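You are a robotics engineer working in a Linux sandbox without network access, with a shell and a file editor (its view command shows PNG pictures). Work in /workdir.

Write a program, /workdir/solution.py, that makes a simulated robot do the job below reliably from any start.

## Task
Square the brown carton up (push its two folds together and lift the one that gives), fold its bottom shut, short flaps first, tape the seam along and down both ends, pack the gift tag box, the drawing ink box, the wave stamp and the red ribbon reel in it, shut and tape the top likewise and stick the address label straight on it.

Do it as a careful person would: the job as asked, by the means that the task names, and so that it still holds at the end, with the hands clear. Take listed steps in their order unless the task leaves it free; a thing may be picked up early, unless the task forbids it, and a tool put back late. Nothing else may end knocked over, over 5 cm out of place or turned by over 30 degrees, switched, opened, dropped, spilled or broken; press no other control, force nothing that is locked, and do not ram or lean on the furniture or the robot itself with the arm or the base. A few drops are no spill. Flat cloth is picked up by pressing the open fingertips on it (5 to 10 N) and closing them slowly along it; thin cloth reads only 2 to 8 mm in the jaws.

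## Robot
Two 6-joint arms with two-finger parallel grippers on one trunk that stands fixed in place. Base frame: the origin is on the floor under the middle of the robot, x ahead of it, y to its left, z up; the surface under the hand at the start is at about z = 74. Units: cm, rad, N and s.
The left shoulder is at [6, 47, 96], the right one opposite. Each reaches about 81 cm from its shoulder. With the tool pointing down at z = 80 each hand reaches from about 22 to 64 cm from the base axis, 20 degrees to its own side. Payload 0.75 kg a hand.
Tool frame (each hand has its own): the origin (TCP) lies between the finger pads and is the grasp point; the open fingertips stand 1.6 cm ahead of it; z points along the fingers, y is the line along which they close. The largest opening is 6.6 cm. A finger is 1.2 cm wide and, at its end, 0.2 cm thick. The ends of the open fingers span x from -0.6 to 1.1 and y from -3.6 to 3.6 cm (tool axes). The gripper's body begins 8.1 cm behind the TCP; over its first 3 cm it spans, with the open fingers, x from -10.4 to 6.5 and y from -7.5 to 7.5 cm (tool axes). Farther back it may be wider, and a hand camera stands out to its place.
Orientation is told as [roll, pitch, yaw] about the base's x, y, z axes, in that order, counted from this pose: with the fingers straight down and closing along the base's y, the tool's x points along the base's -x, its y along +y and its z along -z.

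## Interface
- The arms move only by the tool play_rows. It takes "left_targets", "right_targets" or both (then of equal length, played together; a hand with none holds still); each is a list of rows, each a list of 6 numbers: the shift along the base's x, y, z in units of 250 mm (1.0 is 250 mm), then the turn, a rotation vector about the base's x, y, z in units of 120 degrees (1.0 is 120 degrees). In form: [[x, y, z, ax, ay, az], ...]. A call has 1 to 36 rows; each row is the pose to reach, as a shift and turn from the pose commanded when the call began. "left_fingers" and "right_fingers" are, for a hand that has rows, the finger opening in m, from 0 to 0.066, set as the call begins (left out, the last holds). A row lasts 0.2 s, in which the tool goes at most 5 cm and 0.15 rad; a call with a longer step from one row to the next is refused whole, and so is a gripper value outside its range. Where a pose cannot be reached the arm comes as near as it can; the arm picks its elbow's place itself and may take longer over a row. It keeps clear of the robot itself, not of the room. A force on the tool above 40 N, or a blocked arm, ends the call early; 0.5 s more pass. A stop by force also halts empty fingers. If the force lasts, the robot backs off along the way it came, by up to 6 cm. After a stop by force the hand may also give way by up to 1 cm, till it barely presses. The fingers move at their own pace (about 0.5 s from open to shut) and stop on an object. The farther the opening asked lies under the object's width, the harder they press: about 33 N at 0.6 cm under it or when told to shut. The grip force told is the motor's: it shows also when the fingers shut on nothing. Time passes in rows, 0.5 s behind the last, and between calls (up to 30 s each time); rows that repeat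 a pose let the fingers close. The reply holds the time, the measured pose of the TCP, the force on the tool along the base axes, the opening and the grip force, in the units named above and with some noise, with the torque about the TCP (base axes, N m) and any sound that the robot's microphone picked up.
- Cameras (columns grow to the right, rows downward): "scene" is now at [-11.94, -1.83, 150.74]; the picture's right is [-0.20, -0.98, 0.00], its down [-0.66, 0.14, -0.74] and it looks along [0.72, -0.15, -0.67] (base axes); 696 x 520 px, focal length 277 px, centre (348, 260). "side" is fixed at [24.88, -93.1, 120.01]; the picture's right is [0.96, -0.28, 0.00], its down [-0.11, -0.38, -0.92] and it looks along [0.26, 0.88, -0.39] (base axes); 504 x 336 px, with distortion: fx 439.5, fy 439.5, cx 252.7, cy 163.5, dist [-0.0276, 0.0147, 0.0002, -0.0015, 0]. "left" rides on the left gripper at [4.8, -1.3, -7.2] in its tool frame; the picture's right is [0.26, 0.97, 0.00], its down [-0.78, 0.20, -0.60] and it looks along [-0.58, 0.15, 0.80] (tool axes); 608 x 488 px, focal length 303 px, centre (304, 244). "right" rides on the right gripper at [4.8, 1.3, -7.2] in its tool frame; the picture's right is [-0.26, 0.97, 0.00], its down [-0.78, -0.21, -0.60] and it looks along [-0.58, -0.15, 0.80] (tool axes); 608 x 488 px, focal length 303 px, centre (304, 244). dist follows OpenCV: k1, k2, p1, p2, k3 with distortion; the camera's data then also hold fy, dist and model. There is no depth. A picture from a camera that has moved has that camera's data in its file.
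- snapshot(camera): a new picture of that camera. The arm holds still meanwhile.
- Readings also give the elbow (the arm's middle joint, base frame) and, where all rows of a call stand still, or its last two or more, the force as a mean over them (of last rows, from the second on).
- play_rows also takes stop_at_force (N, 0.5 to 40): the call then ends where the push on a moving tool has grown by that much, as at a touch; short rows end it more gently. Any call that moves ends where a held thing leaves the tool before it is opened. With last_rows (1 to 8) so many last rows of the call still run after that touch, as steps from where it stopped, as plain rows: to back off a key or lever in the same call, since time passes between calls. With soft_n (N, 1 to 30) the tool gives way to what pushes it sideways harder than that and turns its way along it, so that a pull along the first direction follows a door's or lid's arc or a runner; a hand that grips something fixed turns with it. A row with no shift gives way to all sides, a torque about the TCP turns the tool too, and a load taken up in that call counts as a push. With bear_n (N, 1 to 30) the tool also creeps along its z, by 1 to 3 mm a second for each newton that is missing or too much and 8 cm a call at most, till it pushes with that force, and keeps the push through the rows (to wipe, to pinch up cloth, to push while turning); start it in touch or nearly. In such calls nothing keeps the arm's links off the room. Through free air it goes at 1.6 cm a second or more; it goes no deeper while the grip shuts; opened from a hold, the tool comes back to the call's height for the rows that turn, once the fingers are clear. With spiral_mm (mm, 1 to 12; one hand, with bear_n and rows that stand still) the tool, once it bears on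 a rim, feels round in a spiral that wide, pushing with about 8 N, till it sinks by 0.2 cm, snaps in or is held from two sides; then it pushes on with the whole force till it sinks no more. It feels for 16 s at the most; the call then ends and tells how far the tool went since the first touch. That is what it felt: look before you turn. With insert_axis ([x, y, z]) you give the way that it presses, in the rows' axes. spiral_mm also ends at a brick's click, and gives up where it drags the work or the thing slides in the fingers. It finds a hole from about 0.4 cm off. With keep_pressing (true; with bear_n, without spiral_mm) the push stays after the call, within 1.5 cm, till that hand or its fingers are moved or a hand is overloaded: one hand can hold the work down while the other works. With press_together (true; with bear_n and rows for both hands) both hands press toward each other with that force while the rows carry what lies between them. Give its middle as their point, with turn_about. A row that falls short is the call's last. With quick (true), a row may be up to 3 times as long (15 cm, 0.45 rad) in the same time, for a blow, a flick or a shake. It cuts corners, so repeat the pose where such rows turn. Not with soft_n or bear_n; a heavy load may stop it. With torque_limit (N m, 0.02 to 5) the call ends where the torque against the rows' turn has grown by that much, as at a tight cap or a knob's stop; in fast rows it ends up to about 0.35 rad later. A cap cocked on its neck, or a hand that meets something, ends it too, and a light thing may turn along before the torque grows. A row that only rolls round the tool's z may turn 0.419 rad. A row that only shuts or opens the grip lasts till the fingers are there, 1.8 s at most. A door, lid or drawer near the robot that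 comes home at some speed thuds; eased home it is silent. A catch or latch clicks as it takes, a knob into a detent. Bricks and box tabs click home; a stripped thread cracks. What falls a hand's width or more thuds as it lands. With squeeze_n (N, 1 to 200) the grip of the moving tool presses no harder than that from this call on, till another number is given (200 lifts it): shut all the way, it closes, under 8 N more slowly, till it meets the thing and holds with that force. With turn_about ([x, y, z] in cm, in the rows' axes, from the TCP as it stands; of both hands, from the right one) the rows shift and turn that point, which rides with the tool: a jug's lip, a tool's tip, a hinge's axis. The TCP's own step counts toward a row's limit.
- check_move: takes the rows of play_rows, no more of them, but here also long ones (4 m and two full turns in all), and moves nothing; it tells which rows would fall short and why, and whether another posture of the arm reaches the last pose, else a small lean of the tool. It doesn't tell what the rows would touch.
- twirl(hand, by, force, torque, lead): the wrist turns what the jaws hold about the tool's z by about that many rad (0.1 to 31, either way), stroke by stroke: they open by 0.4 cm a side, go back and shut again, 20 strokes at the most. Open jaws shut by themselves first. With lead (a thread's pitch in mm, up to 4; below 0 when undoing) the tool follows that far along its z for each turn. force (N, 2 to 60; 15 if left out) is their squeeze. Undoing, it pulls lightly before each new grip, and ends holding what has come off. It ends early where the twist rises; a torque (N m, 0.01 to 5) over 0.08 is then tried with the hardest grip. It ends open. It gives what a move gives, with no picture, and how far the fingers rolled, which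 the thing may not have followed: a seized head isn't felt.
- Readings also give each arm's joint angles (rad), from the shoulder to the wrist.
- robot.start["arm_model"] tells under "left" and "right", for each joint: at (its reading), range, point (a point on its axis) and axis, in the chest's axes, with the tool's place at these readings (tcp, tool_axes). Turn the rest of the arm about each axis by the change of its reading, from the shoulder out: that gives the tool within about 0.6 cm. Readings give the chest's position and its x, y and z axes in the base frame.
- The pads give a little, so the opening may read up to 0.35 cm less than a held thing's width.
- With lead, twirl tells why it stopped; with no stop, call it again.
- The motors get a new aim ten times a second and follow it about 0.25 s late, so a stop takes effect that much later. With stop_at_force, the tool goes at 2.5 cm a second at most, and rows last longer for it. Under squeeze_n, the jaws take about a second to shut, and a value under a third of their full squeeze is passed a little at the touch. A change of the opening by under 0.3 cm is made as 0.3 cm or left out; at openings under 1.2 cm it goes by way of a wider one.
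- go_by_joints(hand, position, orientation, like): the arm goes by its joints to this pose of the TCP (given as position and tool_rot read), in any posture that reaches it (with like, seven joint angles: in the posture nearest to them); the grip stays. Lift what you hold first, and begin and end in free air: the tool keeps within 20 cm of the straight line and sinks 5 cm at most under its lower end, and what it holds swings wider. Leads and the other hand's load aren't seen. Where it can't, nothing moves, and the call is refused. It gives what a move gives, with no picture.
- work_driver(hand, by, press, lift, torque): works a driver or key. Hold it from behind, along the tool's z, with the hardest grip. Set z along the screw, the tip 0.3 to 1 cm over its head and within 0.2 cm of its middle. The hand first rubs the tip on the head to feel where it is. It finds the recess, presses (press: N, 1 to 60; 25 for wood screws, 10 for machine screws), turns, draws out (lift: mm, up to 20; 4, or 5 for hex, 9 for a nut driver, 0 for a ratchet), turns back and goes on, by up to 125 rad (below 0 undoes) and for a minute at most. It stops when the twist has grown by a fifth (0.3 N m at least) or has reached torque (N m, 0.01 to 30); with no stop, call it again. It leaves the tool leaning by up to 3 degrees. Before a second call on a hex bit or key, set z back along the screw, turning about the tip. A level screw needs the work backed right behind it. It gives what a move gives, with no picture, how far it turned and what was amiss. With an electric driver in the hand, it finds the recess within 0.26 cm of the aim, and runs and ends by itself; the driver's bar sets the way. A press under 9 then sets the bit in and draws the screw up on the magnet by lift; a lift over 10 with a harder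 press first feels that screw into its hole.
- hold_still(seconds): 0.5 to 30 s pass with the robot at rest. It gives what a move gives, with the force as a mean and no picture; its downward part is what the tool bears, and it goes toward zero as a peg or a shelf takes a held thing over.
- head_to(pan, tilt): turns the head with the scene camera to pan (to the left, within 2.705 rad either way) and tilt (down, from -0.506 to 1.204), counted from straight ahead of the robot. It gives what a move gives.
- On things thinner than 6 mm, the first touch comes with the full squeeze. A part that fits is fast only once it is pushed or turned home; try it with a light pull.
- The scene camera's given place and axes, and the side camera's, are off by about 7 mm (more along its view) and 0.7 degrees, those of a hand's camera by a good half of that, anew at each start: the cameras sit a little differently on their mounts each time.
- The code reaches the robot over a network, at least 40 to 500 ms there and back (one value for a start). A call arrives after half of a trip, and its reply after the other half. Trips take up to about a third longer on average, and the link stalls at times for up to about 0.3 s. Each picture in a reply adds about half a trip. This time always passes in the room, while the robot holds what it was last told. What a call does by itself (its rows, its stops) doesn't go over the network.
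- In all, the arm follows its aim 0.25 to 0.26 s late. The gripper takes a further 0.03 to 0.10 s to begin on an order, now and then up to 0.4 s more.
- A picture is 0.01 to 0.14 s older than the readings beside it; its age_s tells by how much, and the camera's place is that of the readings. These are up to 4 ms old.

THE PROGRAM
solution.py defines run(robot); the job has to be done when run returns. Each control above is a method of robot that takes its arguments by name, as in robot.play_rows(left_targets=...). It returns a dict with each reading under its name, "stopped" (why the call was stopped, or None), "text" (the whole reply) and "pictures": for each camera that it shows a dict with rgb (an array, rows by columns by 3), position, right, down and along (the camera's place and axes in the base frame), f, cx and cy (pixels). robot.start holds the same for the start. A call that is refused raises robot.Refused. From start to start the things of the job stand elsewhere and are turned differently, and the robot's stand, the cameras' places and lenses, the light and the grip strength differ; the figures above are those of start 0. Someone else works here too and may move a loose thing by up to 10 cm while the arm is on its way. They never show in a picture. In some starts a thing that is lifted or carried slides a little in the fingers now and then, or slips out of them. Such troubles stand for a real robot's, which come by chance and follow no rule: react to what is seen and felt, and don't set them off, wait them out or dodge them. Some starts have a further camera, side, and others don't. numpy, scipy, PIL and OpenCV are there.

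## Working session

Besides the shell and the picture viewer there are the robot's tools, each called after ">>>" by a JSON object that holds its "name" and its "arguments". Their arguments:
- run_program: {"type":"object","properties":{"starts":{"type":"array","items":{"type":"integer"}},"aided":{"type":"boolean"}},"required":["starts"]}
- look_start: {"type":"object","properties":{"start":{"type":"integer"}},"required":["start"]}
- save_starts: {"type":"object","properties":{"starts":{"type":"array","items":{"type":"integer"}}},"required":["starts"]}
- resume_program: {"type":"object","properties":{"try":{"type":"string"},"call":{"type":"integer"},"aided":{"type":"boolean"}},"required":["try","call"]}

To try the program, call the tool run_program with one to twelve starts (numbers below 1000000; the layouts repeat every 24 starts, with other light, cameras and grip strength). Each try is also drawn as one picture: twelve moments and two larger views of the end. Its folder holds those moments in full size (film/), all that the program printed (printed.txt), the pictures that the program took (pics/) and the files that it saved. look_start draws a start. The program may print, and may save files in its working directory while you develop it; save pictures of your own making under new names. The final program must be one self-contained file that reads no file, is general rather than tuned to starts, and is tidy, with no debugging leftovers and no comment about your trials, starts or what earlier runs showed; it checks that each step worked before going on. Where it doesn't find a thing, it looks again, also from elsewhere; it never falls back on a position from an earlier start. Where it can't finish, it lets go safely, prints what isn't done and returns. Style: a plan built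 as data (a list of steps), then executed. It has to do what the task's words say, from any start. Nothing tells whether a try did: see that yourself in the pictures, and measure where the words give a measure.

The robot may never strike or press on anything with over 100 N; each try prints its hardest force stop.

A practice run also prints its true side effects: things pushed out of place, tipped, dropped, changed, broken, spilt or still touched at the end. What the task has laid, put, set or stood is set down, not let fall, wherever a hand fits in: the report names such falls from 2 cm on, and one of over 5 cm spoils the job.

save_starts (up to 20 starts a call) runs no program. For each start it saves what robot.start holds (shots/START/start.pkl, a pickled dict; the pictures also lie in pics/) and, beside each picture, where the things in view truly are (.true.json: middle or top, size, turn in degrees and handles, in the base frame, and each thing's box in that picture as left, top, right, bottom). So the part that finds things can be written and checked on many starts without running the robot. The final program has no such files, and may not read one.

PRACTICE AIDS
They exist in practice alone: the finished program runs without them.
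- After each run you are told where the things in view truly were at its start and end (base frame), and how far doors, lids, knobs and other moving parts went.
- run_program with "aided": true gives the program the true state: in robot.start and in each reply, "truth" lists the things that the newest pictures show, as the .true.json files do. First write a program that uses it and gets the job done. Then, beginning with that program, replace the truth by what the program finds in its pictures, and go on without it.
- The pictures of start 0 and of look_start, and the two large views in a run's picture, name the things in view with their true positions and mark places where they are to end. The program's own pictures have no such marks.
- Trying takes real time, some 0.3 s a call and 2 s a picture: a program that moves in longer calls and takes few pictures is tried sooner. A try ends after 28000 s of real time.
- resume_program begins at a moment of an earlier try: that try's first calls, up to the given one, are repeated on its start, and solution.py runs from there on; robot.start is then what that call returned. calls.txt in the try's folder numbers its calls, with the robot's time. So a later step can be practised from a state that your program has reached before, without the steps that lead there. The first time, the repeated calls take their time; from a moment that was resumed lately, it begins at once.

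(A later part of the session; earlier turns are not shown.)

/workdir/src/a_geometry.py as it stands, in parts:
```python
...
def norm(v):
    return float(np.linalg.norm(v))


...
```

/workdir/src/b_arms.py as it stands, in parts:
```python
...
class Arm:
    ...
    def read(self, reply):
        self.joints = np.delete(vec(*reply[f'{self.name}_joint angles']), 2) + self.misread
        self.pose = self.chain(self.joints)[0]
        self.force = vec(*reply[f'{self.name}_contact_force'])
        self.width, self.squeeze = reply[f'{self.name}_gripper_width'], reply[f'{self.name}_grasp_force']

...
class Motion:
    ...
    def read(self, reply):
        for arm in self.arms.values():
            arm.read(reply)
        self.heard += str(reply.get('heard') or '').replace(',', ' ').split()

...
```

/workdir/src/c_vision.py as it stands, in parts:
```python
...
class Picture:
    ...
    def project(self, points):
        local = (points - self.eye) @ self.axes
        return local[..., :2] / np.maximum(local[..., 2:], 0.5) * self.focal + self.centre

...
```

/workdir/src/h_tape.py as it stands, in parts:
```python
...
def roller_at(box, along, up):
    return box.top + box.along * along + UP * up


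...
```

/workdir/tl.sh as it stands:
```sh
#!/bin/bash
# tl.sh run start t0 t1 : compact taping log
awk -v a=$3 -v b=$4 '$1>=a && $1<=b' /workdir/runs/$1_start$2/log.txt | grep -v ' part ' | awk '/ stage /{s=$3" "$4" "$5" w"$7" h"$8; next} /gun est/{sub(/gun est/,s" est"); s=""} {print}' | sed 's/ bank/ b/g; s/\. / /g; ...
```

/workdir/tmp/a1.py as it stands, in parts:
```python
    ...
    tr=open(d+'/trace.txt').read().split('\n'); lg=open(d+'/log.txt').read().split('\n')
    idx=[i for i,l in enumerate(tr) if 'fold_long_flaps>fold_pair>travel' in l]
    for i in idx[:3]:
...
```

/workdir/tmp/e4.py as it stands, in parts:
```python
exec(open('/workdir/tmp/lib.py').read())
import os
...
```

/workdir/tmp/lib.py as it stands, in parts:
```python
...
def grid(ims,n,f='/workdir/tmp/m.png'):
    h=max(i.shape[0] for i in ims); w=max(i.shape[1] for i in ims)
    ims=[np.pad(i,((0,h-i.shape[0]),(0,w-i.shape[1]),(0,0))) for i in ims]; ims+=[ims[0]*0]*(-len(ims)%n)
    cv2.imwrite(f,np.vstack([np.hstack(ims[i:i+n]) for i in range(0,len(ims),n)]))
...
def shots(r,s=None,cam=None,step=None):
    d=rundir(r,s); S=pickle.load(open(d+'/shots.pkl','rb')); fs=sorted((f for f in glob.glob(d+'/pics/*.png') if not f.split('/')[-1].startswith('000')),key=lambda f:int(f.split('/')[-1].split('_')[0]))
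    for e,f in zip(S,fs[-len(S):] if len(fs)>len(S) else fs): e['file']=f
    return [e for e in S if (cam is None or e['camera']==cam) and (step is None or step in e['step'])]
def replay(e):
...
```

```bash
cd /workdir; ./tl.sh 084 10 660 735 | grep -v 'box\|flaps' | tail -26; echo; ./tl.sh 084 16 735 800 | grep -v 'box\|flaps' | tail -24
```

```text
669 felt left 0.9 0.04
673 2 1.3 30 w2.2 h6 est [2.3 -0 1.5] b 0 TRUE [2.3 -0.1 1.4] b 0 yaw 1 lean 30 F [2 6 2] 0.0 0.0
676 -1.5 1.3 36 w2.2 h7 est [-1.4 -0 1.4] b 0 TRUE [-1.4 -0 1.3] b 0 yaw 1 lean 35 F [2 3 -1] 0.0 0.0
679 -5 1.3 42 w2.2 h8 est [-5 -0.1 1.4] b 0 TRUE [-4.7 -0.1 1.5] b 0 yaw 1 lean 42 F [1 0 1] 0.0 0.0
681 -8 1.3 46 w2.2 h9 est [-8 0.1 1.3] b 0 TRUE [-7.5 0.1 1.5] b 0 yaw 1 lean 46 F [2 -5 -1] 0.0 0.0
690 felt left 0.5 0.27
694 -10.3 1.3 48 w2.2 h9 est [-11.2 -0 0.7] b 0 TRUE [-10.7 -0 0.8] b 0 yaw 1 lean 46 F [1 -4 -4] 0.0 0.0
697 -11.9 0.2 51 w2.2 h9 est [-11.6 0.5 1.4] b -1 TRUE [-11.1 0.7 1.1] b -1 yaw 1 lean 52 F [3 -5 -5] 0.1 0.2
699 -12.2 -1.3 54 w2.2 h9 est [-11.6 0.3 0.7] b -1 TRUE [-11 0.7 0.4] b -1 yaw 2 lean 56 F [-0 -0 1] 0.2 0.3
701 -11.6 -3 57 w2.2 h10 est [-11.5 1 0.7] b -1 TRUE [-11 1.2 0.4] b 0 yaw 4 lean 62 F [-5 -1 6] 0.0 0.1
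703 -11.6 -4.8 58 w2.2 h10 est [-11.9 0.8 0] b 0 TRUE [-11.1 1.3 0.4] b 1 yaw 6 lean 67 F [-8 0 10] 0.0 0.0
705 -11.6 -6.6 58 w2.3 h10 est [-12.6 0.9 -1.3] b 1 TRUE [-11 1.1 0.5] b 3 yaw 8 lean 74 F [-10 2 10] -0.2 -0.3
708 -11.6 -6.6 44 w2.3 h0 est [-13.2 0.7 -1.1] b -2 TRUE [-11.1 0.5 0.4] b 2 yaw 9 lean 59 F [-11 2 11] -0.1 -0.2
710 -11.6 -6.6 36 w2.3 h0 est [-13.4 0.6 -0.8] b -4 TRUE [-11.1 0.5 0.4] b 1 yaw 10 lean 50 F [-14 2 16] -0.0 -0.0
712 -11.8 -6.6 30 w2.4 h0 est [-13.4 0.4 -0.6] b -5 TRUE [-11.1 0.6 0.5] b 1 yaw 10 lean 43 F [-14 2 20] -0.0 -0.0
714 heard snap
714 -12 -6.6 24 w2.2 h1 est [-11.7 -2.4 -5.5] b -1 TRUE [-13.1 -1.7 -5.7] b 0 yaw 0 lean 24 F [-4 3 -2] 0.0 0.0
724 #468 tape the bottom

735 11.9 2.2 12 w2.2 h3 est [11.4 0.8 2] b -3 TRUE [11.7 1.4 2.1] b -4 yaw 1 lean 10 F [1 1 -6] -0.0 -1.1
737 9.5 2.2 17 w2.2 h3 est [9.4 -0.3 2.1] b -2 TRUE [9.9 0.2 2.2] b -3 yaw 1 lean 16 F [5 8 -2] 0.1 -0.3
738 9 1.3 18 w2.2 h4 est [9.2 -0.5 1.4] b -1 TRUE [9.6 -0.2 1.4] b -2 yaw 2 lean 18 F [3 5 1] -0.0 -0.1
740 7.3 1.3 21 w2.2 h5 est [7.7 -0.5 1.3] b -1 TRUE [8.2 -0.2 1.4] b -2 yaw 1 lean 21 F [3 6 3] 0.2 -0.2
742 5.3 1.3 24 w2.2 h6 est [5.5 -0.2 1.3] b 0 TRUE [5.8 -0.2 1.4] b 0 yaw 2 lean 23 F [3 5 3] 0.0 0.2
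750 felt left 0.0 0.27
754 2 1.3 30 w2.2 h7 est [2.4 0.1 1.3] b -1 TRUE [2.8 -0.2 1.4] b 0 yaw 2 lean 30 F [1 7 3] 0.0 0.0
756 -1.5 1.3 36 w2.2 h8 est [-1.3 0.2 1.4] b 0 TRUE [-0.9 -0.1 1.4] b 0 yaw 3 lean 36 F [0 5 2] 0.0 0.0
759 -5 1.3 42 w2.2 h9 est [-5 0 1.3] b 0 TRUE [-4.5 -0.3 1.3] b 0 yaw 3 lean 41 F [1 0 2] 0.0 0.0
761 -8 1.3 46 w2.2 h10 est [-7.8 -0.1 1.4] b 0 TRUE [-7.3 -0.6 1.3] b 1 yaw 3 lean 46 F [2 -4 1] 0.0 0.0
768 felt left 0.5 0.00
772 -10.3 1.3 48 w2.2 h11 est [-10.2 -0.1 1.2] b 0 TRUE [-9.6 -0.6 1.3] b 1 yaw 3 lean 47 F [2 -4 -2] 0.0 0.0
774 -11.9 0.2 51 w2.2 h11 est [-11.7 0.7 1.3] b -1 TRUE [-11.1 0.4 1.3] b -1 yaw 3 lean 51 F [1 -3 -4] 0.1 0.2
776 -12.2 -1.3 54 w2.2 h11 est [-11.7 0.5 0.4] b -1 TRUE [-11.1 0.3 0.4] b -1 yaw 4 lean 56 F [-3 -0 1] 0.1 0.1
777 -11.6 -3 57 w2.2 h11 est [-11.8 0.7 0.3] b -1 TRUE [-11.3 0.4 0.3] b 0 yaw 6 lean 61 F [-7 -1 6] 0.1 0.2
779 -11.6 -4.8 58 w2.2 h11 est [-12.4 1.1 -0.3] b 0 TRUE [-11.3 0.3 0.3] b 2 yaw 7 lean 66 F [-11 3 10] -0.0 -0.0
780 -11.6 -6.6 58 w2.3 h11 est [-13.1 0.8 -1.7] b 1 TRUE [-11.5 0.2 0.1] b 3 yaw 8 lean 72 F [-13 2 9] -0.1 0.1
783 -11.6 -6.6 44 w2.2 h0 est [-10.5 -1.9 -5.9] b -1 TRUE [-11.6 -1.4 -6.2] b 0 yaw 0 lean 43 F [-3 6 -6] -0.0 -0.1
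785 heard snap
785 -11.6 -6.6 36 w2.2 h1 est [-10.8 -1.1 -5.9] b -1 TRUE [-12.3 -0.9 -6.2] b 0 yaw 0 lean 34 F [-3 0 -5] 0.0 0.0
786 -11.8 -6.6 30 w2.2 h1 est [-11.3 -0.3 -5.8] b -1 TRUE [-12.6 -0.1 -5.9] b -1 yaw -1 lean 29 F [-5 0 -5] 0.0 0.0
795 #587 tape the bottom
```

```bash
cd /workdir; cat > tmp/s2.py <<'EOF'
import sys
exec(open('/workdir/tmp/lib.py').read())
# s2.py cols size radius along up  run:start:t ...   (scene crops round a spot of the carton's top)
cols,size,rad,al,up=map(int,sys.argv[1:6]); ims=[]
for a in sys.argv[6:]:
    r,s,ts=a.split(':'); S=shots(r,int(s),'scene')
    for t in ts.split(','):
        e=min(S,key=lambda e:abs(e['t']-float(t))); job,pic=replay(e); raw=cv2.imread(e['file'])
        c=roller_at(job.box,al,up); m=pic.project(c); r_=rad*pic.focal/norm(c-pic.eye); lo=m-r_; sc=size/2/r_
        o=cv2.warpAffine(raw,np.float32([[sc,0,-lo[0]*sc],[0,sc,-lo[1]*sc]]),(size,size),flags=cv2.INTER_CUBIC)
        o=(255*(o/255.)**.7).astype(np.uint8); cv2.putText(o,f"{s}:{round(e['t'])}",(2,12),0,.45,(0,255,255),1); ims.append(o)
grid(ims,cols)
EOF
python3 tmp/s2.py 6 220 11 -8 -1 84:5:624,638,640,643,651,683 84:16:772,776,780,783,786,818 84:10:694,699,705,714,748 84:5:967
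```

```text
(no output)
```

View /workdir/tmp/m.png

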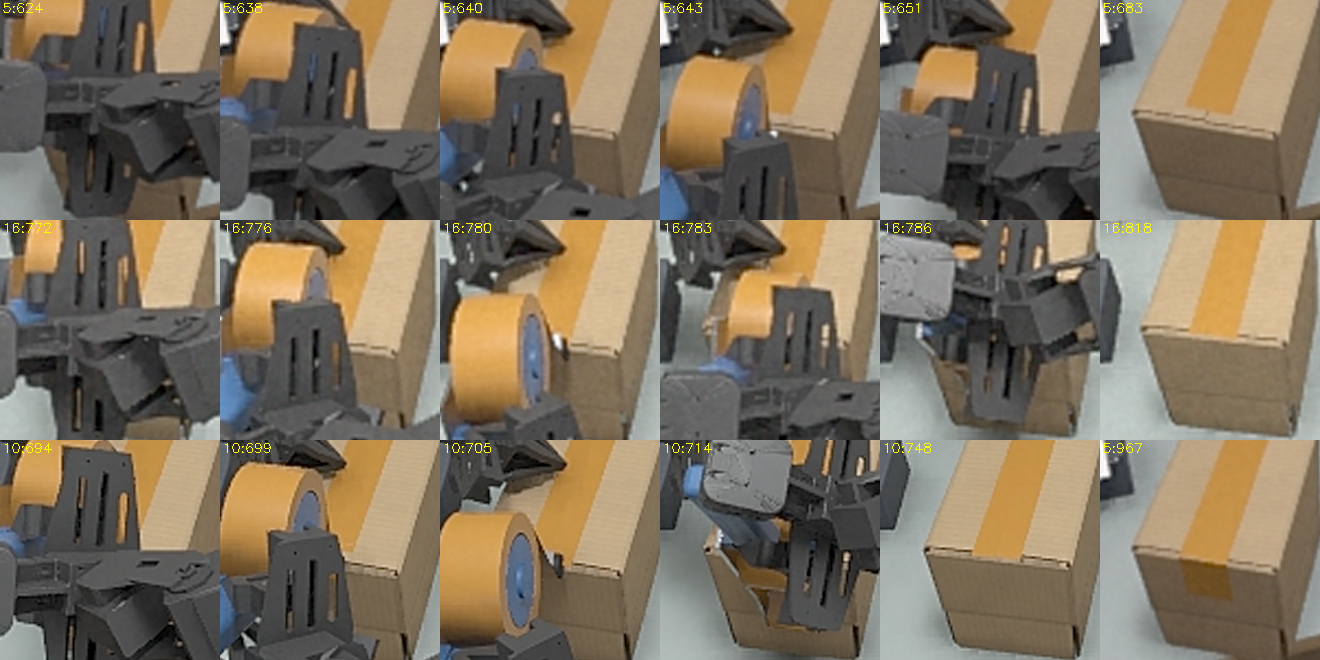

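```bash
cd /workdir; f(){ ./tl.sh $1 $2 $3 $4 | grep -v 'box\|flaps\|felt\|TRUE c' | sed 's/ w2\.[0-9]//; s/ est \[[^]]*\] b -\?[0-9]*//; s/ TRUE//; s/ b -\?[0-9]* yaw//; s/\] -\?[0-9.]* -\?[0-9.]*$/]/' ; }; grep '#\|TROUBLE' runs/083_start10/log.txt | tail -8 | cut -c1-60; t=$(grep 'tape the bottom' runs/083_start10/log.txt | tail -1 | cut -d' ' -f1); f 083 10 $((t-55)) $t; echo; f 084 5 755 812 | tail -14; echo; f 084 10 835 885 | tail -15; echo; f 084 10 1030 1085 | tail -14
```

```text
866 #558 slide the carton between the hands
892 TROUBLE in turn it over : stopped in row 4 (right hand):
928 TROUBLE in turn it over : stopped in row 4 (right hand):
976 #618 turn it over
990 TROUBLE in spread its long flaps : stopped in row 11 (ri
1018 TROUBLE in spread its long flaps : the left hand cannot
1022 TROUBLE in spread its long flaps : the left hand cannot
1027 TROUBLE in spread its long flaps : the left hand cannot
766 2 1.3 30 h6 [2.5 0.4 1.2] 0 lean 31 F [1 5 1]
769 -1.5 1.3 36 h7 [-1.7 0.1 1.2] 0 lean 36 F [1 -0 -2]
772 -5 1.3 42 h9 [-4.4 0.2 1.2] 1 lean 44 F [2 -5 0]
774 -8 1.3 46 h9 [-7.8 0.7 1.1] 1 lean 46 F [1 -4 -1]
787 -10.5 1 49 h9 [-10 1 1.9] 0 lean 50 F [3 -4 -5]
790 -13.2 0.6 52 h9 [-12.6 1.2 1.7] 1 lean 54 F [3 -5 -5]
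792 -13 -1.5 55 h9 [-12.6 1.2 -0.5] 1 lean 56 F [0 1 -2]
794 heard snap, rip
794 -11.6 -3 57 h11 [-11.7 0.9 -2.3] 2 lean 57 F [-2 -1 -2]
796 -11.6 -4.8 58 h12 [-11.6 1.3 -4.1] 2 lean 58 F [-4 0 -1]
798 -11.6 -6.6 58 h12 [-11.7 1.3 -5.9] 2 lean 58 F [-5 -1 -1]
801 -11.6 -6.6 44 h0 [-11.6 1.1 -6.4] 2 lean 44 F [-6 6 -5]
803 heard snap
803 -11.6 -6.6 36 h1 [-12.1 1 -6.1] 2 lean 36 F [-8 5 -4]
805 -11.8 -6.6 30 h1 [-12.7 1.1 -5.9] 2 lean 29 F [-7 6 -2]
815 #533 tape the bottom

763 -1.5 1.3 36 h7 [-2 -0.2 1.2] 1 lean 35 F [-0 3 1]
766 heard snap, rip
766 -5 1.3 42 h9 [-5.2 -0 1.2] 1 lean 42 F [0 -2 -0]
768 -8 1.3 46 h9 [-8.2 0.1 1.1] 1 lean 46 F [2 -4 -2]
779 -10.3 1.3 48 h9 [-10.9 0.1 0.6] 1 lean 47 F [2 -6 -5]
781 -11.9 0.2 51 h9 [-11.8 0.4 1] 2 lean 52 F [2 -2 -3]
783 -12.2 -1.3 54 h9 [-11.6 0.9 -0.1] 2 lean 55 F [0 -0 -2]
784 -11.6 -3 57 h9 [-11.7 1.1 -2.5] 3 lean 56 F [-3 1 -1]
786 -11.6 -4.8 58 h9 [-11.6 1.1 -4.4] 3 lean 57 F [-3 0 -2]
788 -11.6 -6.6 58 h9 [-11.7 1.1 -6] 3 lean 57 F [-3 0 -2]
790 -11.6 -6.6 44 h0 [-11.6 1.1 -6.7] 2 lean 44 F [-5 6 -7]
792 heard snap
792 -11.6 -6.6 36 h1 [-12.2 1.2 -6.3] 2 lean 36 F [-6 5 -3]
794 -11.8 -6.6 30 h1 [-13 0.7 -6.3] 3 lean 29 F [-7 3 -2]

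835 -1.5 1.3 36 h7 [-1.5 -0.8 1.3] 1 lean 36 F [1 6 0]
838 -5 1.3 42 h8 [-4.8 -0.7 1.4] 1 lean 42 F [1 -1 0]
841 -8 1.3 46 h9 [-7.4 -0.8 1.5] 1 lean 47 F [3 -4 -2]
854 -10.3 1.3 48 h9 [-10.7 -0.4 0.9] 1 lean 46 F [1 -3 -4]
856 -11.9 0.2 51 h9 [-11.3 0.2 1.4] 2 lean 52 F [1 -0 -2]
858 -12.2 -1.3 54 h9 [-10.9 0.1 0.5] 2 lean 57 F [-1 0 -0]
860 -11.6 -3 57 h10 [-11.1 0.8 0.4] 4 lean 62 F [-7 0 6]
862 -11.6 -4.8 58 h10 [-11.1 0.8 0.3] 6 lean 67 F [-9 1 10]
864 -11.6 -6.6 58 h10 [-11 0.7 0.3] 7 lean 73 F [-10 1 10]
867 -11.6 -6.6 44 h0 [-10.9 0.1 0.5] 8 lean 59 F [-13 3 12]
869 -11.6 -6.6 36 h0 [-11 0.1 0.5] 9 lean 51 F [-14 1 16]
871 heard snap
871 -11.8 -6.6 30 h1 [-12.3 -2.5 -4.6] -5 lean 29 F [-1 1 -3]

1034 -1.5 1.3 36 h7 [-1.1 0.4 1.3] 0 lean 36 F [1 7 -0]
1037 -5 1.3 42 h8 [-4.8 0.2 1.4] 0 lean 42 F [2 0 0]
1039 -8 1.3 46 h8 [-7.5 0.4 1.3] 1 lean 46 F [1 -2 -1]
1041 heard snap, rip
1052 -10.3 1.3 48 h11 [-9.6 0.4 1.4] 1 lean 49 F [3 -5 -2]
1055 -11.9 0.2 51 h11 [-11.2 1.3 1.4] 1 lean 52 F [1 -2 -5]
1057 -12.2 -1.3 54 h11 [-10.9 1.1 0.5] 1 lean 56 F [-1 -0 -0]
1059 -11.6 -3 57 h11 [-11 1.5 0.4] 3 lean 62 F [-7 -0 7]
1061 -11.6 -4.8 58 h11 [-10.9 1.5 0.5] 4 lean 68 F [-9 -0 10]
1063 -11.6 -6.6 58 h11 [-10.9 1.5 0.5] 5 lean 73 F [-11 1 11]
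1066 -11.6 -6.6 44 h0 [-11 1.2 0.4] 7 lean 58 F [-12 0 10]
1068 heard snap
1068 -11.6 -6.6 36 h1 [-11.9 -1.4 -5.1] -4 lean 37 F [-2 3 -6]
1070 -11.8 -6.6 30 h1 [-12.3 -1.1 -5.4] -4 lean 31 F [-1 2 -6]
```

```bash
cd /workdir; ./tl.sh 084 1 425 545 170 | grep -v 'box \[' ; awk '$2>=485 && $2<=513' runs/084_start1/trace.txt | cut -d' ' -f2- | sed 's/fold_long_flaps>//; s/fold_in>//' | cut -c1-150
```

```text
426 crease R [50.9 -21.1 89.4] d [0.3 -0.2 0.5] F [-1 -1 10] w 3.8
426 TRUE c [45.9 -14.1 86.6] ex -62.7  th 85 fb-15 lb43 rb40
432 TRUE c [45.5 -13.5 86.1] ex -63.1  th 85 fb-15 lb43 rb27
444 crease R [50.9 -21.6 88.8] d [0.1 -0.2 -0.1] F [1 2 4] w 2.2
444 TRUE c [47.5 -17.5 88.6] ex -64.6  th 87 fb-15 lb43 rb140
451 TRUE c [47.9 -16.8 86.1] ex -58.5  th 88 fb-15 lb34 rb70
462 STOP stopped in row 3 (right hand): the held thing left the tool; the commanded pose is now the measured one
466 crease R [43.8 -8.2 89.5] d [0.1 0.1 0.6] F [-4 -5 -1] w 2.2
466 TRUE c [48 -16.8 86.2] ex -58.0  th 87 fb-15 lb148 rb70
468 #315 fold the short bottom flaps
473 TRUE c [47.6 -16 86.1] ex -58.4  th 87 fb-15 lb84 rb70
473 flaps ([53.0, -15.0], 67) ([53.0, 50.0], 57) ([-2.0, -15.0], 92) ([-2.0, 50.0], 84)
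473 TRUE c [47.6 -16 86.1] ex -58.4  th 87 fb-15 lb84 rb70
483 pinch right 0.2
492 TRUE c [43.4 -9 86.1] ex -29.6  th 87 fb-14 lb84 rb70
512 STOP stopped in row 2 (left hand): the arm was blocked (hand on something outside); the commanded pose is now the measured on
512 TROUBLE in fold the long bottom flaps : stopped in row 2 (left hand): the arm was blocked (hand on something outside); the commanded pose is now the measured one ['fo
522 TRUE c [44.3 -9.5 86.1] ex -30.3  th 89 fb-11 lb83 rb71
522 flaps ([1.0, 50.0], 85) ([1.0, -11.0], 93) ([50.0, 50.0], 59) ([50.0, -11.0], 69)
522 TRUE c [44.3 -9.5 86.1] ex -30.3  th 89 fb-11 lb83 rb71
541 STOP stopped in row 2 (left hand): the arm was blocked (hand on something outside); the commanded pose is now the measured on
541 TROUBLE in fold the long bottom flaps : stopped in row 2 (left hand): the arm was blocked (hand on something outside); the commanded pose is now the measured one ['fo
485 bring_box>swing>move R [39.1 -16.3 96 ] d[-0 0 0.1] F[-3 -3 -3] w0.24
486 swing>grip>stay R [39.1 -16.3 96 ] d[-0 0.1 0.1] F[-4 -2 -0] w3.03
487 bring_box>swing>move R [38.5 -17.5 100.9] d[-0.1 0.3 0 ] F[1 1 -3] w3.03
488 travel>lift>move R [38.5 -17.5 103.2] d[-0.1 0.1 0 ] F[0 1 -3] w3.03
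492 find_box>park>travel R [34 -52 103] d[0.1 0.1 1.2] F[5 -0 2] w3.03
496 travel L [49 1.1 101.7] d[-0.1 -0.1 -0.4] F[-7 5 -0] w0.0 R [37 -20 101.7] d[0.2 0.2 1.2] F[0 0 3] w6.6
497 travel>move L [49 1.1 97.5] d[-0.2 -0.1 -0.3] F[0 -0 2] w0.0 R [37 -20 96.5] d[0.1 0.4 1.2] F[-0 0 2] w6.6
498 settle>stay L [49 1.1 97.5] d[-0.1 -0 -0.3] F[-8 4 -0] w0.0 R [37 -20 96.5] d[0 -0 0.2] F[1 0 2] w6.6
499 settle>stay L [49 1.1 97.5] d[0.1 -0 0.1] F[-6 4 -1] w0.0
501 move L [47.6 -1.4 92.2] d[0.2 0.1 0.2] F[-0 0 2] w0.0 R [38.2 -17.8 97.2] d[0.1 -0.1 0.1] F[-4 -2 0] w6.6
502 move L [47.6 -1.4 92.2] d[-0.3 -0.3 -0.1] F[-3 2 0] w0.0 R [38.2 -17.7 97.3] d[0.1 -0 0.1] F[-3 -3 -1] w6.6
503 move L [47.6 -1.4 92.2] d[-0.7 -0.7 -0.1] F[-0 3 1] w0.0 R [38.9 -16.5 97.6] d[0 0.1 0.1] F[-4 -4 0] w6.6
504 move L [47.6 -1.4 92.2] d[-0.1 -0.1 -0.2] F[1 4 -1] w0.0 R [39.6 -15.3 97.5] d[0.2 -0.2 0.1] F[-6 -7 1] w6.6
506 move L [47.6 -1.4 92.2] d[0.8 0.7 -0.3] F[2 9 -1] w0.0 R [40.2 -14.1 97 ] d[0.2 -0.5 -0.3] F[-8 -10 2] w6.6
507 keep_up>stay L [47.6 -1.4 92.2] d[0.8 0.7 -0.6] F[8 5 -2] w0.0 R [40.2 -14.1 97 ] d[-0 0 -0] F[-6 -10 2] w6.6
508 keep_up>stay L [47.6 -1.4 92.2] d[0.6 0.6 -1 ] F[10 4 -3] w0.0 R [40.2 -14.1 97 ] d[0 0.1 0 ] F[-6 -10 1] w6.6
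509 keep_up>stay L [47.6 -1.4 92.2] d[0.4 0.5 -1.4] F[12 2 -4] w0.0 R [40.2 -14.1 97 ] d[0 0.1 0.1] F[-6 -10 2] w6.6
510 move L [47.6 -1.4 92.2] d[1.2 1.2 -1.4] F[11 8 -7] w0.0 R [40.8 -13.1 96.3] d[0.4 -0.6 0.3] F[-10 -15 8] w6.6
511 keep_up>stay L [47.6 -1.4 92.2] d[1.5 1.2 -1.5] F[15 8 -6] w0.0 R [40.8 -13.1 96.3] d[0.5 -0.5 0 ] F[-7 -16 7] w6.6
512 keep_up>stay L [49.7 0.5 90.6] d[0 0 0] F[-3 4 -1] w0.0 R [41.3 -13.4 96.3] d[0 0 0] F[-1 -1 1] w6.6
```

```bash
cd /workdir; ./tl.sh 084 12 505 612 170 | grep -v 'box \[' ; grep -h 'crease R' -A1 runs/084_start*/log.txt | grep -o 'd \[.*\|[lr][bt][0-9]\+' | tr '\n' ' ' | sed 's/d \[/\nd [/g'
```

```text
509 STOP stopped in row 3 (right hand): the held thing left the tool; the commanded pose is now the measured one
512 STOP stopped in row 6 (right hand): the held thing left the tool; the commanded pose is now the measured one
514 crease R [40.7 -6.1 89.8] d [0.2 0.1 0.9] F [1 2 2] w 2.0
514 TRUE c [43 -15.1 86.4] ex -64.8  th 87 lb152 rb90
517 #343 fold the short bottom flaps
522 TRUE c [42.7 -14.3 86.1] ex -64.9  th 87 lb92 rb90
522 flaps ([-0.0, -1.0], 97) ([-0.0, 50.0], 91) ([50.0, -1.0], 67) ([50.0, 50.0], 59)
522 TRUE c [42.7 -14.3 86.1] ex -64.9  th 87 lb92 rb90
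533 pinch right 0.2
545 TRUE c [42.9 -9.1 86.1] ex -29.1  th 87 lb92 rb90
566 STOP stopped in row 2 (left hand): the arm was blocked (hand on something outside); the commanded pose is now the measured on
566 TROUBLE in fold the long bottom flaps : stopped in row 2 (left hand): the arm was blocked (hand on something outside); the commanded pose is now the measured one ['fo
576 TRUE c [43.7 -8.5 86.1] ex -30.8  th 89 fb25 lb89 rb90
576 flaps ([-0.0, -0.0], 79) ([-0.0, 49.0], 84) ([50.0, -0.0], 57) ([50.0, 49.0], 59)
576 TRUE c [43.7 -8.5 86.1] ex -30.8  th 89 fb25 lb89
576 flaps ([-0.0, 0.0], 79) ([-0.0, 47.0], 84) ([50.0, 0.0], 57) ([50.0, 47.0], 60)
576 TRUE c [43.7 -8.5 86.1] ex -30.8  th 89 fb25 lb89
604 folded L [46.2 -5.1 93.1] d [0.6 0.1 1.2] F [4 -2 18] w 0.0 R [39.6 -15.9 92.2] d [-0 0.1 0] F [-1 -2 0] w 6.6
604 TRUE c [43.9 -8.4 86.1] ex -30.4  th 88 bb90 fb25 lb90 rb90
611 TRUE c [43.8 -8.6 86.1] ex -30.4  th 88 bb51 fb25 lb89 rb90
611 flaps ([-2.0, 0.0], 65) ([0.0, 29.0], 76) ([52.0, 0.0], 87) ([52.0, 41.0], 92)
611 #411 fold the long bottom flaps
611 TRUE c [43.8 -8.6 86.1] ex -30.4  th 88 bb51 fb25 lb89 rb90

d [0.3 -0.1 1.2] F [4. 2. 11.] w 3.1 lb43 rb29 
d [0.3 -0.2 0.5] F [-1. -1. 10.] w 3.8 lb43 rb40 
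d [0.1 -0.2 -0.1] F [1. 2. 4.] w 2.2 lb43 rb140 
d [0.1 0.1 0.6] F [-4. -5. -1.] w 2.2 lb148 rb70 
d [0.2 0.2 0.3] F [4. 4. 1.] w 2.1 lb63 rb150 
d [0.3 0. 1.] F [-5. -5. 0.] w 2.1 lb143 rb86 
d [0.1 0.2 0.1] F [3. 2. -1.] w 2.1 lb62 rb154 
d [0.2 0.1 0.9] F [1. 2. 2.] w 2.0 lb152 rb90 
d [0.2 0.1 0.1] F [6. 3. -2.] w 2.1 lb62 rb154 
d [0.2 -0.1 0.7] F [-3. -5. -0.] w 2.1 lb147 rb88 
d [-0. 0.1 -0.1] F [3. 2. 3.] w 2.1 lb62 rb154 
d [0.1 0.2 0.7] F [2. 3. 1.] w 2.1 lb152 rb86 
d [0.1 0.1 0.1] F [1. 1. -2.] w 2.0 lb62 rb155 
d [0.2 0. 0.4] F [-2. -2. -2.] w 2.0 lb155 rb88 
d [0.1 0.1 0.6] F [-2. -2. -0.] w 2.1 lt58 rb90 rt151 
d [0.4 -0.2 0.3] F [-1. -0. 1.] w 2.3 lb90 lt150 rt86 
```

```bash
cd /workdir; g(){ awk -v a=$2 -v b=$3 '$2>=a && $2<=b' runs/084_start$1/trace.txt | grep fold_in | cut -d' ' -f2- | sed 's/fold_long_flaps>//; s/fold_in>//; s/ w[0-9.]*//g; s/keep_up>stay/k/' | cut -c1-150; }; g 12 553 567; echo;  for s in 2 16 10 5; do grep 'folded' -A1 runs/084_start$s/log.txt | sed -n '4,5p' | cut -c1-150; done; t=$(grep 'folded' runs/084_start2/log.txt | sed -n 2p | cut -d' ' -f1); g 2 $((t-16)) $t; grep 'folded' -A1 runs/084_start1/log.txt | cut -c1-150;  grep 'TRUE' runs/084_start1/log.txt | awk '$1>330 && $1<425' | cut -c1-120
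```

```text
553 settle>stay L [48.7 0.9 97.6] d[-0.1 0 -0.4] F[4 -2 -1]
555 move L [47.4 -1.5 92.2] d[0.1 0 0.5] F[1 -1 2] R [38.8 -16.7 97.5] d[0.1 0.1 0.1] F[-4 -3 0]
556 move L [47.4 -1.5 92.2] d[-0 -0 0.1] F[-2 2 1] R [38.8 -16.6 97.6] d[0.1 0.2 0.2] F[-3 -4 -1]
557 move L [47.4 -1.5 92.2] d[0.2 0.2 0.1] F[1 4 1] R [39.5 -15.4 97.5] d[0.1 0.1 0.2] F[-4 -7 1]
559 move L [47.4 -1.5 92.2] d[1 0.9 -0.1] F[1 10 1] R [40.2 -14.2 97 ] d[0.5 -0.3 0 ] F[-7 -10 3]
560 k L [47.4 -1.5 92.2] d[1.2 1 -0 ] F[7 8 1] R [40.2 -14.2 97 ] d[0.4 -0.1 -0 ] F[-2 -7 3]
561 k L [47.4 -1.5 92.2] d[1 0.7 -0.3] F[13 5 1] R [40.2 -14.2 97 ] d[0.3 -0.2 -0 ] F[1 -7 3]
562 k L [47.4 -1.5 92.2] d[0.8 0.5 -0.3] F[13 5 0] R [40.2 -14.2 97 ] d[0.2 -0.3 -0.1] F[-1 -8 2]
563 move L [47.4 -1.5 92.2] d[0.7 0.6 -0.2] F[12 7 -1] R [40.7 -13.2 96.3] d[-0 -0.7 -0.2] F[-9 -15 6]
564 k L [47.4 -1.5 92.2] d[0.9 0.8 -0.3] F[11 11 -1] R [40.7 -13.2 96.3] d[0.1 -0.3 -0.2] F[-10 -16 5]
566 k L [48.2 -1 92.1] d[0 0 0] F[1 0 -1] R [41 -13.2 96.4] d[0 0 0] F[1 1 3]

422 folded L [47.8 -1.1 91.6] d [0.4 0.2 -0.6] F [-0. 0. 0.] w 0.0 R [41.7 -12. 93.] d [0.3 0.1 1.1] F [2. -0. 10.] w 6.6
422 TRUE c [43.3 -8.6 86.1] ex -28.2 ez [0.0, 0.0, -1.0] th 87 fb90 lb90 rb90
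636 folded L [48.2 -1.1 92.] d [0.9 0.2 -0.2] F [-1. 1. 3.] w 0.0 R [42. -12.1 93.2] d [0.3 0.1 1.3] F [0. 0. 12.] w 6.6
636 TRUE c [44.1 -8.4 86.1] ex -28.5 ez [0.0, -0.0, -1.0] th 89 fb90 lb90 rb90
535 folded L [48.2 -1.4 91.7] d [0.2 0. -0.4] F [-3. 2. 1.] w 0.0 R [42.2 -11.9 93.1] d [0.4 0.2 1.2] F [0. 2. 13.] w 6.6
535 TRUE c [44.5 -9. 86.1] ex -29.7 ez [0.0, 0.0, -1.0] th 92 fb90 lb90 rb90
502 folded L [49. -1.7 91.7] d [0.3 -0. -0.5] F [1. 0. 1.] w 0.0 R [43. -12. 93.2] d [0.4 0.3 1.3] F [-0. 1. 12.] w 6.6
502 TRUE c [44.7 -9.3 86.1] ex -28.5 ez [-0.0, -0.0, -1.0] th 87 fb90 lb90 rb90
406 settle>stay L [48.7 1.1 97.5] d[-0 0 -0.6] F[3 -3 -0]
407 settle>stay L [48.7 1.1 97.5] d[0 -0 -0.2] F[-2 0 -2]
409 move L [47.4 -1.3 92.2] d[0 0.1 0.6] F[1 -0 1] R [38.8 -16.7 97.5] d[0.1 0 0.1] F[-3 -3 0]
410 move L [47.4 -1.3 92.2] d[0 -0 0.6] F[3 2 2] R [38.9 -16.6 97.6] d[0.1 0.1 0.2] F[-4 -4 1]
411 move L [47.4 -1.3 92.2] d[0.3 0.2 0.4] F[2 5 1] R [39.6 -15.3 97.5] d[0.2 -0.1 0.1] F[-5 -7 1]
412 move L [47.4 -1.3 92.2] d[0.5 0.5 0.4] F[5 5 0] R [40.2 -14.2 97 ] d[0.2 -0 -0 ] F[-5 -7 4]
413 k L [47.4 -1.3 92.2] d[0.5 0.4 0.4] F[6 4 1] R [40.2 -14.2 97 ] d[0.2 -0 -0 ] F[-4 -5 2]
414 k L [47.4 -1.3 92.2] d[0.5 0.4 0.3] F[6 5 0] R [40.2 -14.2 97 ] d[0.2 -0 -0 ] F[-1 -6 1]
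415 k L [47.4 -1.3 92.2] d[0.1 0.1 -0.1] F[9 2 -0] R [40.2 -14.2 97 ] d[0.1 -0.2 -0.2] F[1 -4 1]
416 move L [47.4 -1.3 92.2] d[0.1 0 -0.1] F[8 4 -1] R [40.8 -13.1 96.3] d[-0.1 -0.5 -0.3] F[-7 -10 3]
417 move L [47.4 -1.3 92.2] d[0 0.1 -0.1] F[4 4 -0] R [41.3 -12.3 95.2] d[0 -0.5 -0.1] F[-5 -9 5]
418 move L [47.4 -1.3 92.2] d[0.3 0.2 -0.1] F[-3 6 2] R [41.4 -12 93.9] d[0.1 -0.2 0.4] F[-4 -7 5]
420 move L [47.4 -1.3 92.2] d[0.5 0.2 -0.5] F[-2 0 1] R [41.4 -12.1 91.9] d[0.3 0.1 1.1] F[1 -0 11]
422 stay L [47.4 -1.3 92.2] d[0.4 0.2 -0.6] F[-0 0 0] R [41.4 -12.1 91.9] d[0.3 0.1 1.1] F[2 -0 10]
387 folded L [41.9 -8.3 93.9] d [0.8 -0.4 2.5] F [-2. 4. 17.] w 6.6 R [46.7 -20.8 94.1] d [0.8 -0. 2.7] F [-3. -4. 26.] w 6.6
387 TRUE c [45.4 -12.5 86.1] ex -59.8 ez [-0.0, -0.0, -1.0] th 82 bb-6 fb-32 lb77 rb51
333 TRUE c [42. -14.1 81.4] ex -75.2 ez [0.97, 0.26, 0.0] th 90 
333 TRUE c [42. -14.1 81.4] ex -75.2 ez [0.97, 0.26, 0.0] th 90 
344 TRUE c [42. -14.1 81.4] ex -75.2 ez [0.97, 0.26, -0.0] th 90 
348 half TRUE c [42.5 -14.3 90.5] ex -72.7 ez [0.66, 0.21, -0.73] th 89 
352 up TRUE c [43.5 -14.2 88.7] ex -70.2 ez [0.03, 0.02, -1.0] th 89 
361 TRUE c [43.5 -14.3 86.1] ex -70.4 ez [-0.0, 0.0, -1.0] th 89 
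361 TRUE c [43.5 -14.3 86.1] ex -70.4 ez [-0.0, 0.0, -1.0] th 89 
387 TRUE c [45.4 -12.5 86.1] ex -59.8 ez [-0.0, -0.0, -1.0] th 82 bb-6 fb-32 lb77 rb51
394 TRUE c [44.8 -12.6 86.1] ex -60.6 ez [-0.0, -0.0, -1.0] th 82 fb-15 lb43 rb26
394 TRUE c [44.8 -12.6 86.1] ex -60.6 ez [-0.0, -0.0, -1.0] th 82 fb-15 lb43 rb26
408 TRUE c [45.5 -13.1 86.3] ex -62.1 ez [-0.01, 0.01, -1.0] th 86 fb-15 lb43 rb29
415 TRUE c [45.3 -13. 86.1] ex -62.7 ez [0.0, 0.0, -1.0] th 85 fb-15 lb43 rb27
```

```bash
cd /workdir; g(){ awk -v a=$2 -v b=$3 '$2>=a && $2<=b' runs/084_start$1/trace.txt | grep fold_in | cut -d' ' -f2- | sed 's/fold_[a-z]*_flaps>//; s/fold_in>//; s/ w[0-9.]*//g; s/keep_up>stay/k/' | cut -c1-150; }; g 1 369 388; echo; t=$(grep 'folded' runs/084_start2/log.txt | sed -n 1p | cut -d' ' -f1); g 2 $((t-14)) $t; for s in 1 2 16 10 5 12; do grep -B1 -A1 'folded' runs/084_start$s/log.txt | sed -n '1p;3p' | cut -c1-120|sed 's/ez \[[^]]*\]//' | tr '\n' '|'; echo; done;  ./tl.sh 084 5 1221 1316 130 | grep -v 'box \[\|STOP'
```

```text
369 settle>stay L [38.7 -0.6 97 ] d[-0.1 0.1 -0.7] F[1 -3 -2]
370 settle>stay L [38.7 -0.6 97 ] d[0.1 -0.1 0.5] F[-1 -1 -2]
371 move L [39.6 -3.1 97 ] d[0.1 -0.1 1 ] F[-3 4 1] R [47.5 -25.6 97 ] d[0 -0 -0.7] F[7 1 -2]
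372 move L [40 -4.4 96.9] d[0.2 0 0.9] F[-3 7 2] R [47.1 -24.3 96.9] d[0.2 -0.4 -0.5] F[8 -2 -1]
374 move L [40.4 -5.7 96.5] d[0.3 0.1 0.8] F[-4 7 2] R [46.6 -23 96.5] d[0.2 -0.6 -0.4] F[7 -4 -0]
375 k L [40.4 -5.7 96.5] d[0.2 -0 0.8] F[-0 4 5] R [46.6 -23 96.5] d[0 -0.3 -0.3] F[8 -3 -0]
376 move L [40.8 -6.8 95.7] d[0.2 0 0.7] F[-6 11 6] R [46.3 -21.9 95.7] d[0.5 -0.8 0 ] F[5 -5 2]
377 k L [40.8 -6.8 95.7] d[0.3 -0.1 0.5] F[-3 6 7] R [46.3 -21.9 95.7] d[0.4 -0.5 -0.2] F[9 -6 1]
378 k L [40.8 -6.8 95.7] d[0.2 0 0.1] F[2 2 9] R [46.3 -21.9 95.7] d[0.1 -0.1 -0.2] F[9 -6 0]
379 move L [41.1 -7.7 94.7] d[0.5 0.3 0.2] F[-8 15 11] R [46 -21 94.7] d[0.4 -0.5 0.5] F[2 -9 10]
380 k L [41.1 -7.7 94.7] d[0.7 0.3 0.1] F[-4 13 10] R [46 -21 94.7] d[0.5 -0.4 0.5] F[3 -10 14]
381 k L [41.1 -7.7 94.7] d[0.6 0.3 -0 ] F[-0 8 8] R [46 -21 94.7] d[0.4 -0.4 0.4] F[6 -11 17]
382 move L [41.2 -8.1 93.3] d[1 0.4 0.9] F[-7 17 16] R [45.9 -20.6 93.3] d[0.6 -0.5 1.3] F[-1 -9 20]
384 k L [41.2 -8.1 93.3] d[-1.1 -1.1 0.6] F[-1 2 14] R [45.9 -20.6 93.3] d[0.7 -0.2 0.9] F[7 -9 28]
385 move L [41.2 -7.9 91.4] d[0.8 -0.4 2.5] F[-4 7 22] R [45.9 -20.7 91.4] d[0.8 -0 2.7] F[-4 -4 27]
387 stay L [41.2 -7.9 91.4] d[0.8 -0.4 2.5] F[-2 4 17] R [45.9 -20.7 91.4] d[0.8 -0 2.7] F[-3 -4 26]

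320 settle>stay L [38.5 0 96.8] d[0 0.1 -0.7] F[-0 -0 1]
321 settle>stay L [38.5 0 96.8] d[0 0.2 -0.8] F[1 -0 -2]
322 settle>stay L [38.5 0 96.8] d[0.1 -0.2 0.3] F[1 -2 -1]
323 move L [39.3 -2.4 97 ] d[0 -0.1 1 ] F[-3 3 0] R [47.8 -25.7 97 ] d[-0 0 -0.7] F[8 1 -2]
324 move L [39.4 -2.8 97 ] d[-0.1 -0.3 1.1] F[-4 4 0] R [47.7 -25.2 97 ] d[-0.1 0.3 -0.4] F[6 -0 -2]
325 move L [39.9 -4.2 96.9] d[0.1 -0.1 0.9] F[-3 8 1] R [47.2 -23.9 96.9] d[0.2 -0.4 -0.3] F[8 -3 0]
326 move L [40.3 -5.5 96.5] d[0.1 -0.1 0.9] F[-5 8 2] R [46.8 -22.6 96.5] d[0.3 -0.5 -0.2] F[6 -3 1]
327 k L [40.3 -5.5 96.5] d[0.1 -0.2 0.7] F[0 1 5] R [46.8 -22.6 96.5] d[0.1 -0.2 -0.3] F[8 -4 1]
328 move L [40.7 -6.6 95.7] d[-0 -0.2 0.6] F[-3 5 5] R [46.4 -21.5 95.7] d[0.2 -0.3 0 ] F[6 -6 3]
330 move L [41 -7.5 94.7] d[-0.1 -0.2 0.3] F[-2 4 6] R [46.1 -20.6 94.7] d[0.2 -0.2 0.2] F[3 -4 6]
331 move L [41.1 -7.8 93.3] d[0 -0.1 0 ] F[-3 5 7] R [46 -20.3 93.3] d[-0 0.1 -0 ] F[2 -1 7]
332 move L [41 -7.7 91.4] d[-0.1 -0.1 -0.6] F[0 -1 4] R [46 -20.4 91.4] d[-0.2 0.2 -0.2] F[-2 1 6]
334 stay L [41 -7.7 91.4] d[-0.1 -0.1 -0.6] F[0 -0 6] R [46 -20.4 91.4] d[-0.2 0.2 -0.2] F[-0 2 4]
361 TRUE c [43.5 -14.3 86.1] ex -70.4  th 89 |387 TRUE c [45.4 -12.5 86.1] ex -59.8  th 82 bb-6 fb-32 lb77 rb51|
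313 TRUE c [43.4 -14. 86.1] ex -69.5  th 88 |334 TRUE c [43.2 -13.7 86.1] ex -68.9  th 87 lb111 rb110|
523 TRUE c [43.7 -13.9 86.1] ex -70.3  th 88 |544 TRUE c [43.5 -13.5 86.1] ex -69.4  th 88 lb112 rb110|
417 TRUE c [44.1 -14.2 86.1] ex -69.9  th 88 |440 TRUE c [44. -14.2 86.1] ex -70.0  th 88 lb112 rb105|
392 TRUE c [44.9 -14.4 86.1] ex -70.2  th 88 |414 TRUE c [44.9 -14.3 86.1] ex -69.4  th 88 lb112 rb107|
445 TRUE c [43.3 -14.4 86.1] ex -69.5  th 88 |468 TRUE c [42.8 -14.1 86.1] ex -68.1  th 88 lb112 rb110|
1221 inside red ribbon reel ('gift', np.float32(21.3)) ('draw', np.float32(14.9)) ('wave', np.float32(45.5)) ('red ', np.float32(5
1221 #925 pack the red ribbon reel
1224 TRUE c [44.5 -14.1 79.2] ex 180.0  th 89 bt-37 ft-36
1235 pinch right 0.3
1246 TRUE c [44.7 -14.2 79.2] ex -70.8  th 89 bt-36 rb90
1246 #940 turn its ends to the hands
1246 TRUE c [44.7 -14.2 79.2] ex -70.8  th 89 bt-36 rb90
1266 folded L [42.7 -8 84.7] d [0 -0.2 0.2] F [0 -1 5] w 6.6 R [46.2 -20.6 83.9] d [-0.5 0.2 -0.6] F [-3 1 4] w 6.6
1266 TRUE c [44.8 -14.2 79.2] ex -70.6  th 89 bt-36 ft-36 lb90 lt105 rb90 rt110
1272 TRUE c [44.8 -14.2 79.2] ex -70.6  th 89 bt-36 lt58 rb90 rt61
1272 TRUE c [44.8 -14.2 79.2] ex -70.6  th 89 bt-36 lt58 rb90 rt61
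1288 crease R [48.7 -22.8 82.6] d [0.1 0.1 0.6] F [-2 -2 -0] w 2.1
1288 TRUE c [44.8 -14.1 79.2] ex -70.5  th 89 bb90 bt-36 fb90 ft-36 lt58 rb90 rt151
1294 TRUE c [45 -14.4 79.2] ex -70.6  th 89 bt-36 lt58 rb90 rt86
1308 crease R [43.3 -5.4 82.3] d [0.4 -0.2 0.3] F [-1 -0 1] w 2.3
1308 TRUE c [44.9 -14.5 79.3] ex -71.9  th 89 bb90 bt-36 fb90 ft-36 lb90 lt150 rt86
1311 #987 fold the short top flaps
1315 TRUE c [44.7 -13.8 79.2] ex -71.5  th 89 bt-36 lt84 rb90 rt86
1315 flaps ([50.0, -38.0], 53) ([50.0, 50.0], 45) ([-46.0, -38.0], 93) ([-45.0, 50.0], 89)
1315 TRUE c [44.7 -13.8 79.2] ex -71.5  th 89 bt-36 lt84 rb90 rt86
1315 TROUBLE in fold the long top flaps : the left hand cannot reach [32 -18 92] ['fold_long_flaps:1873', 'bring_box:1760', 'swing
```

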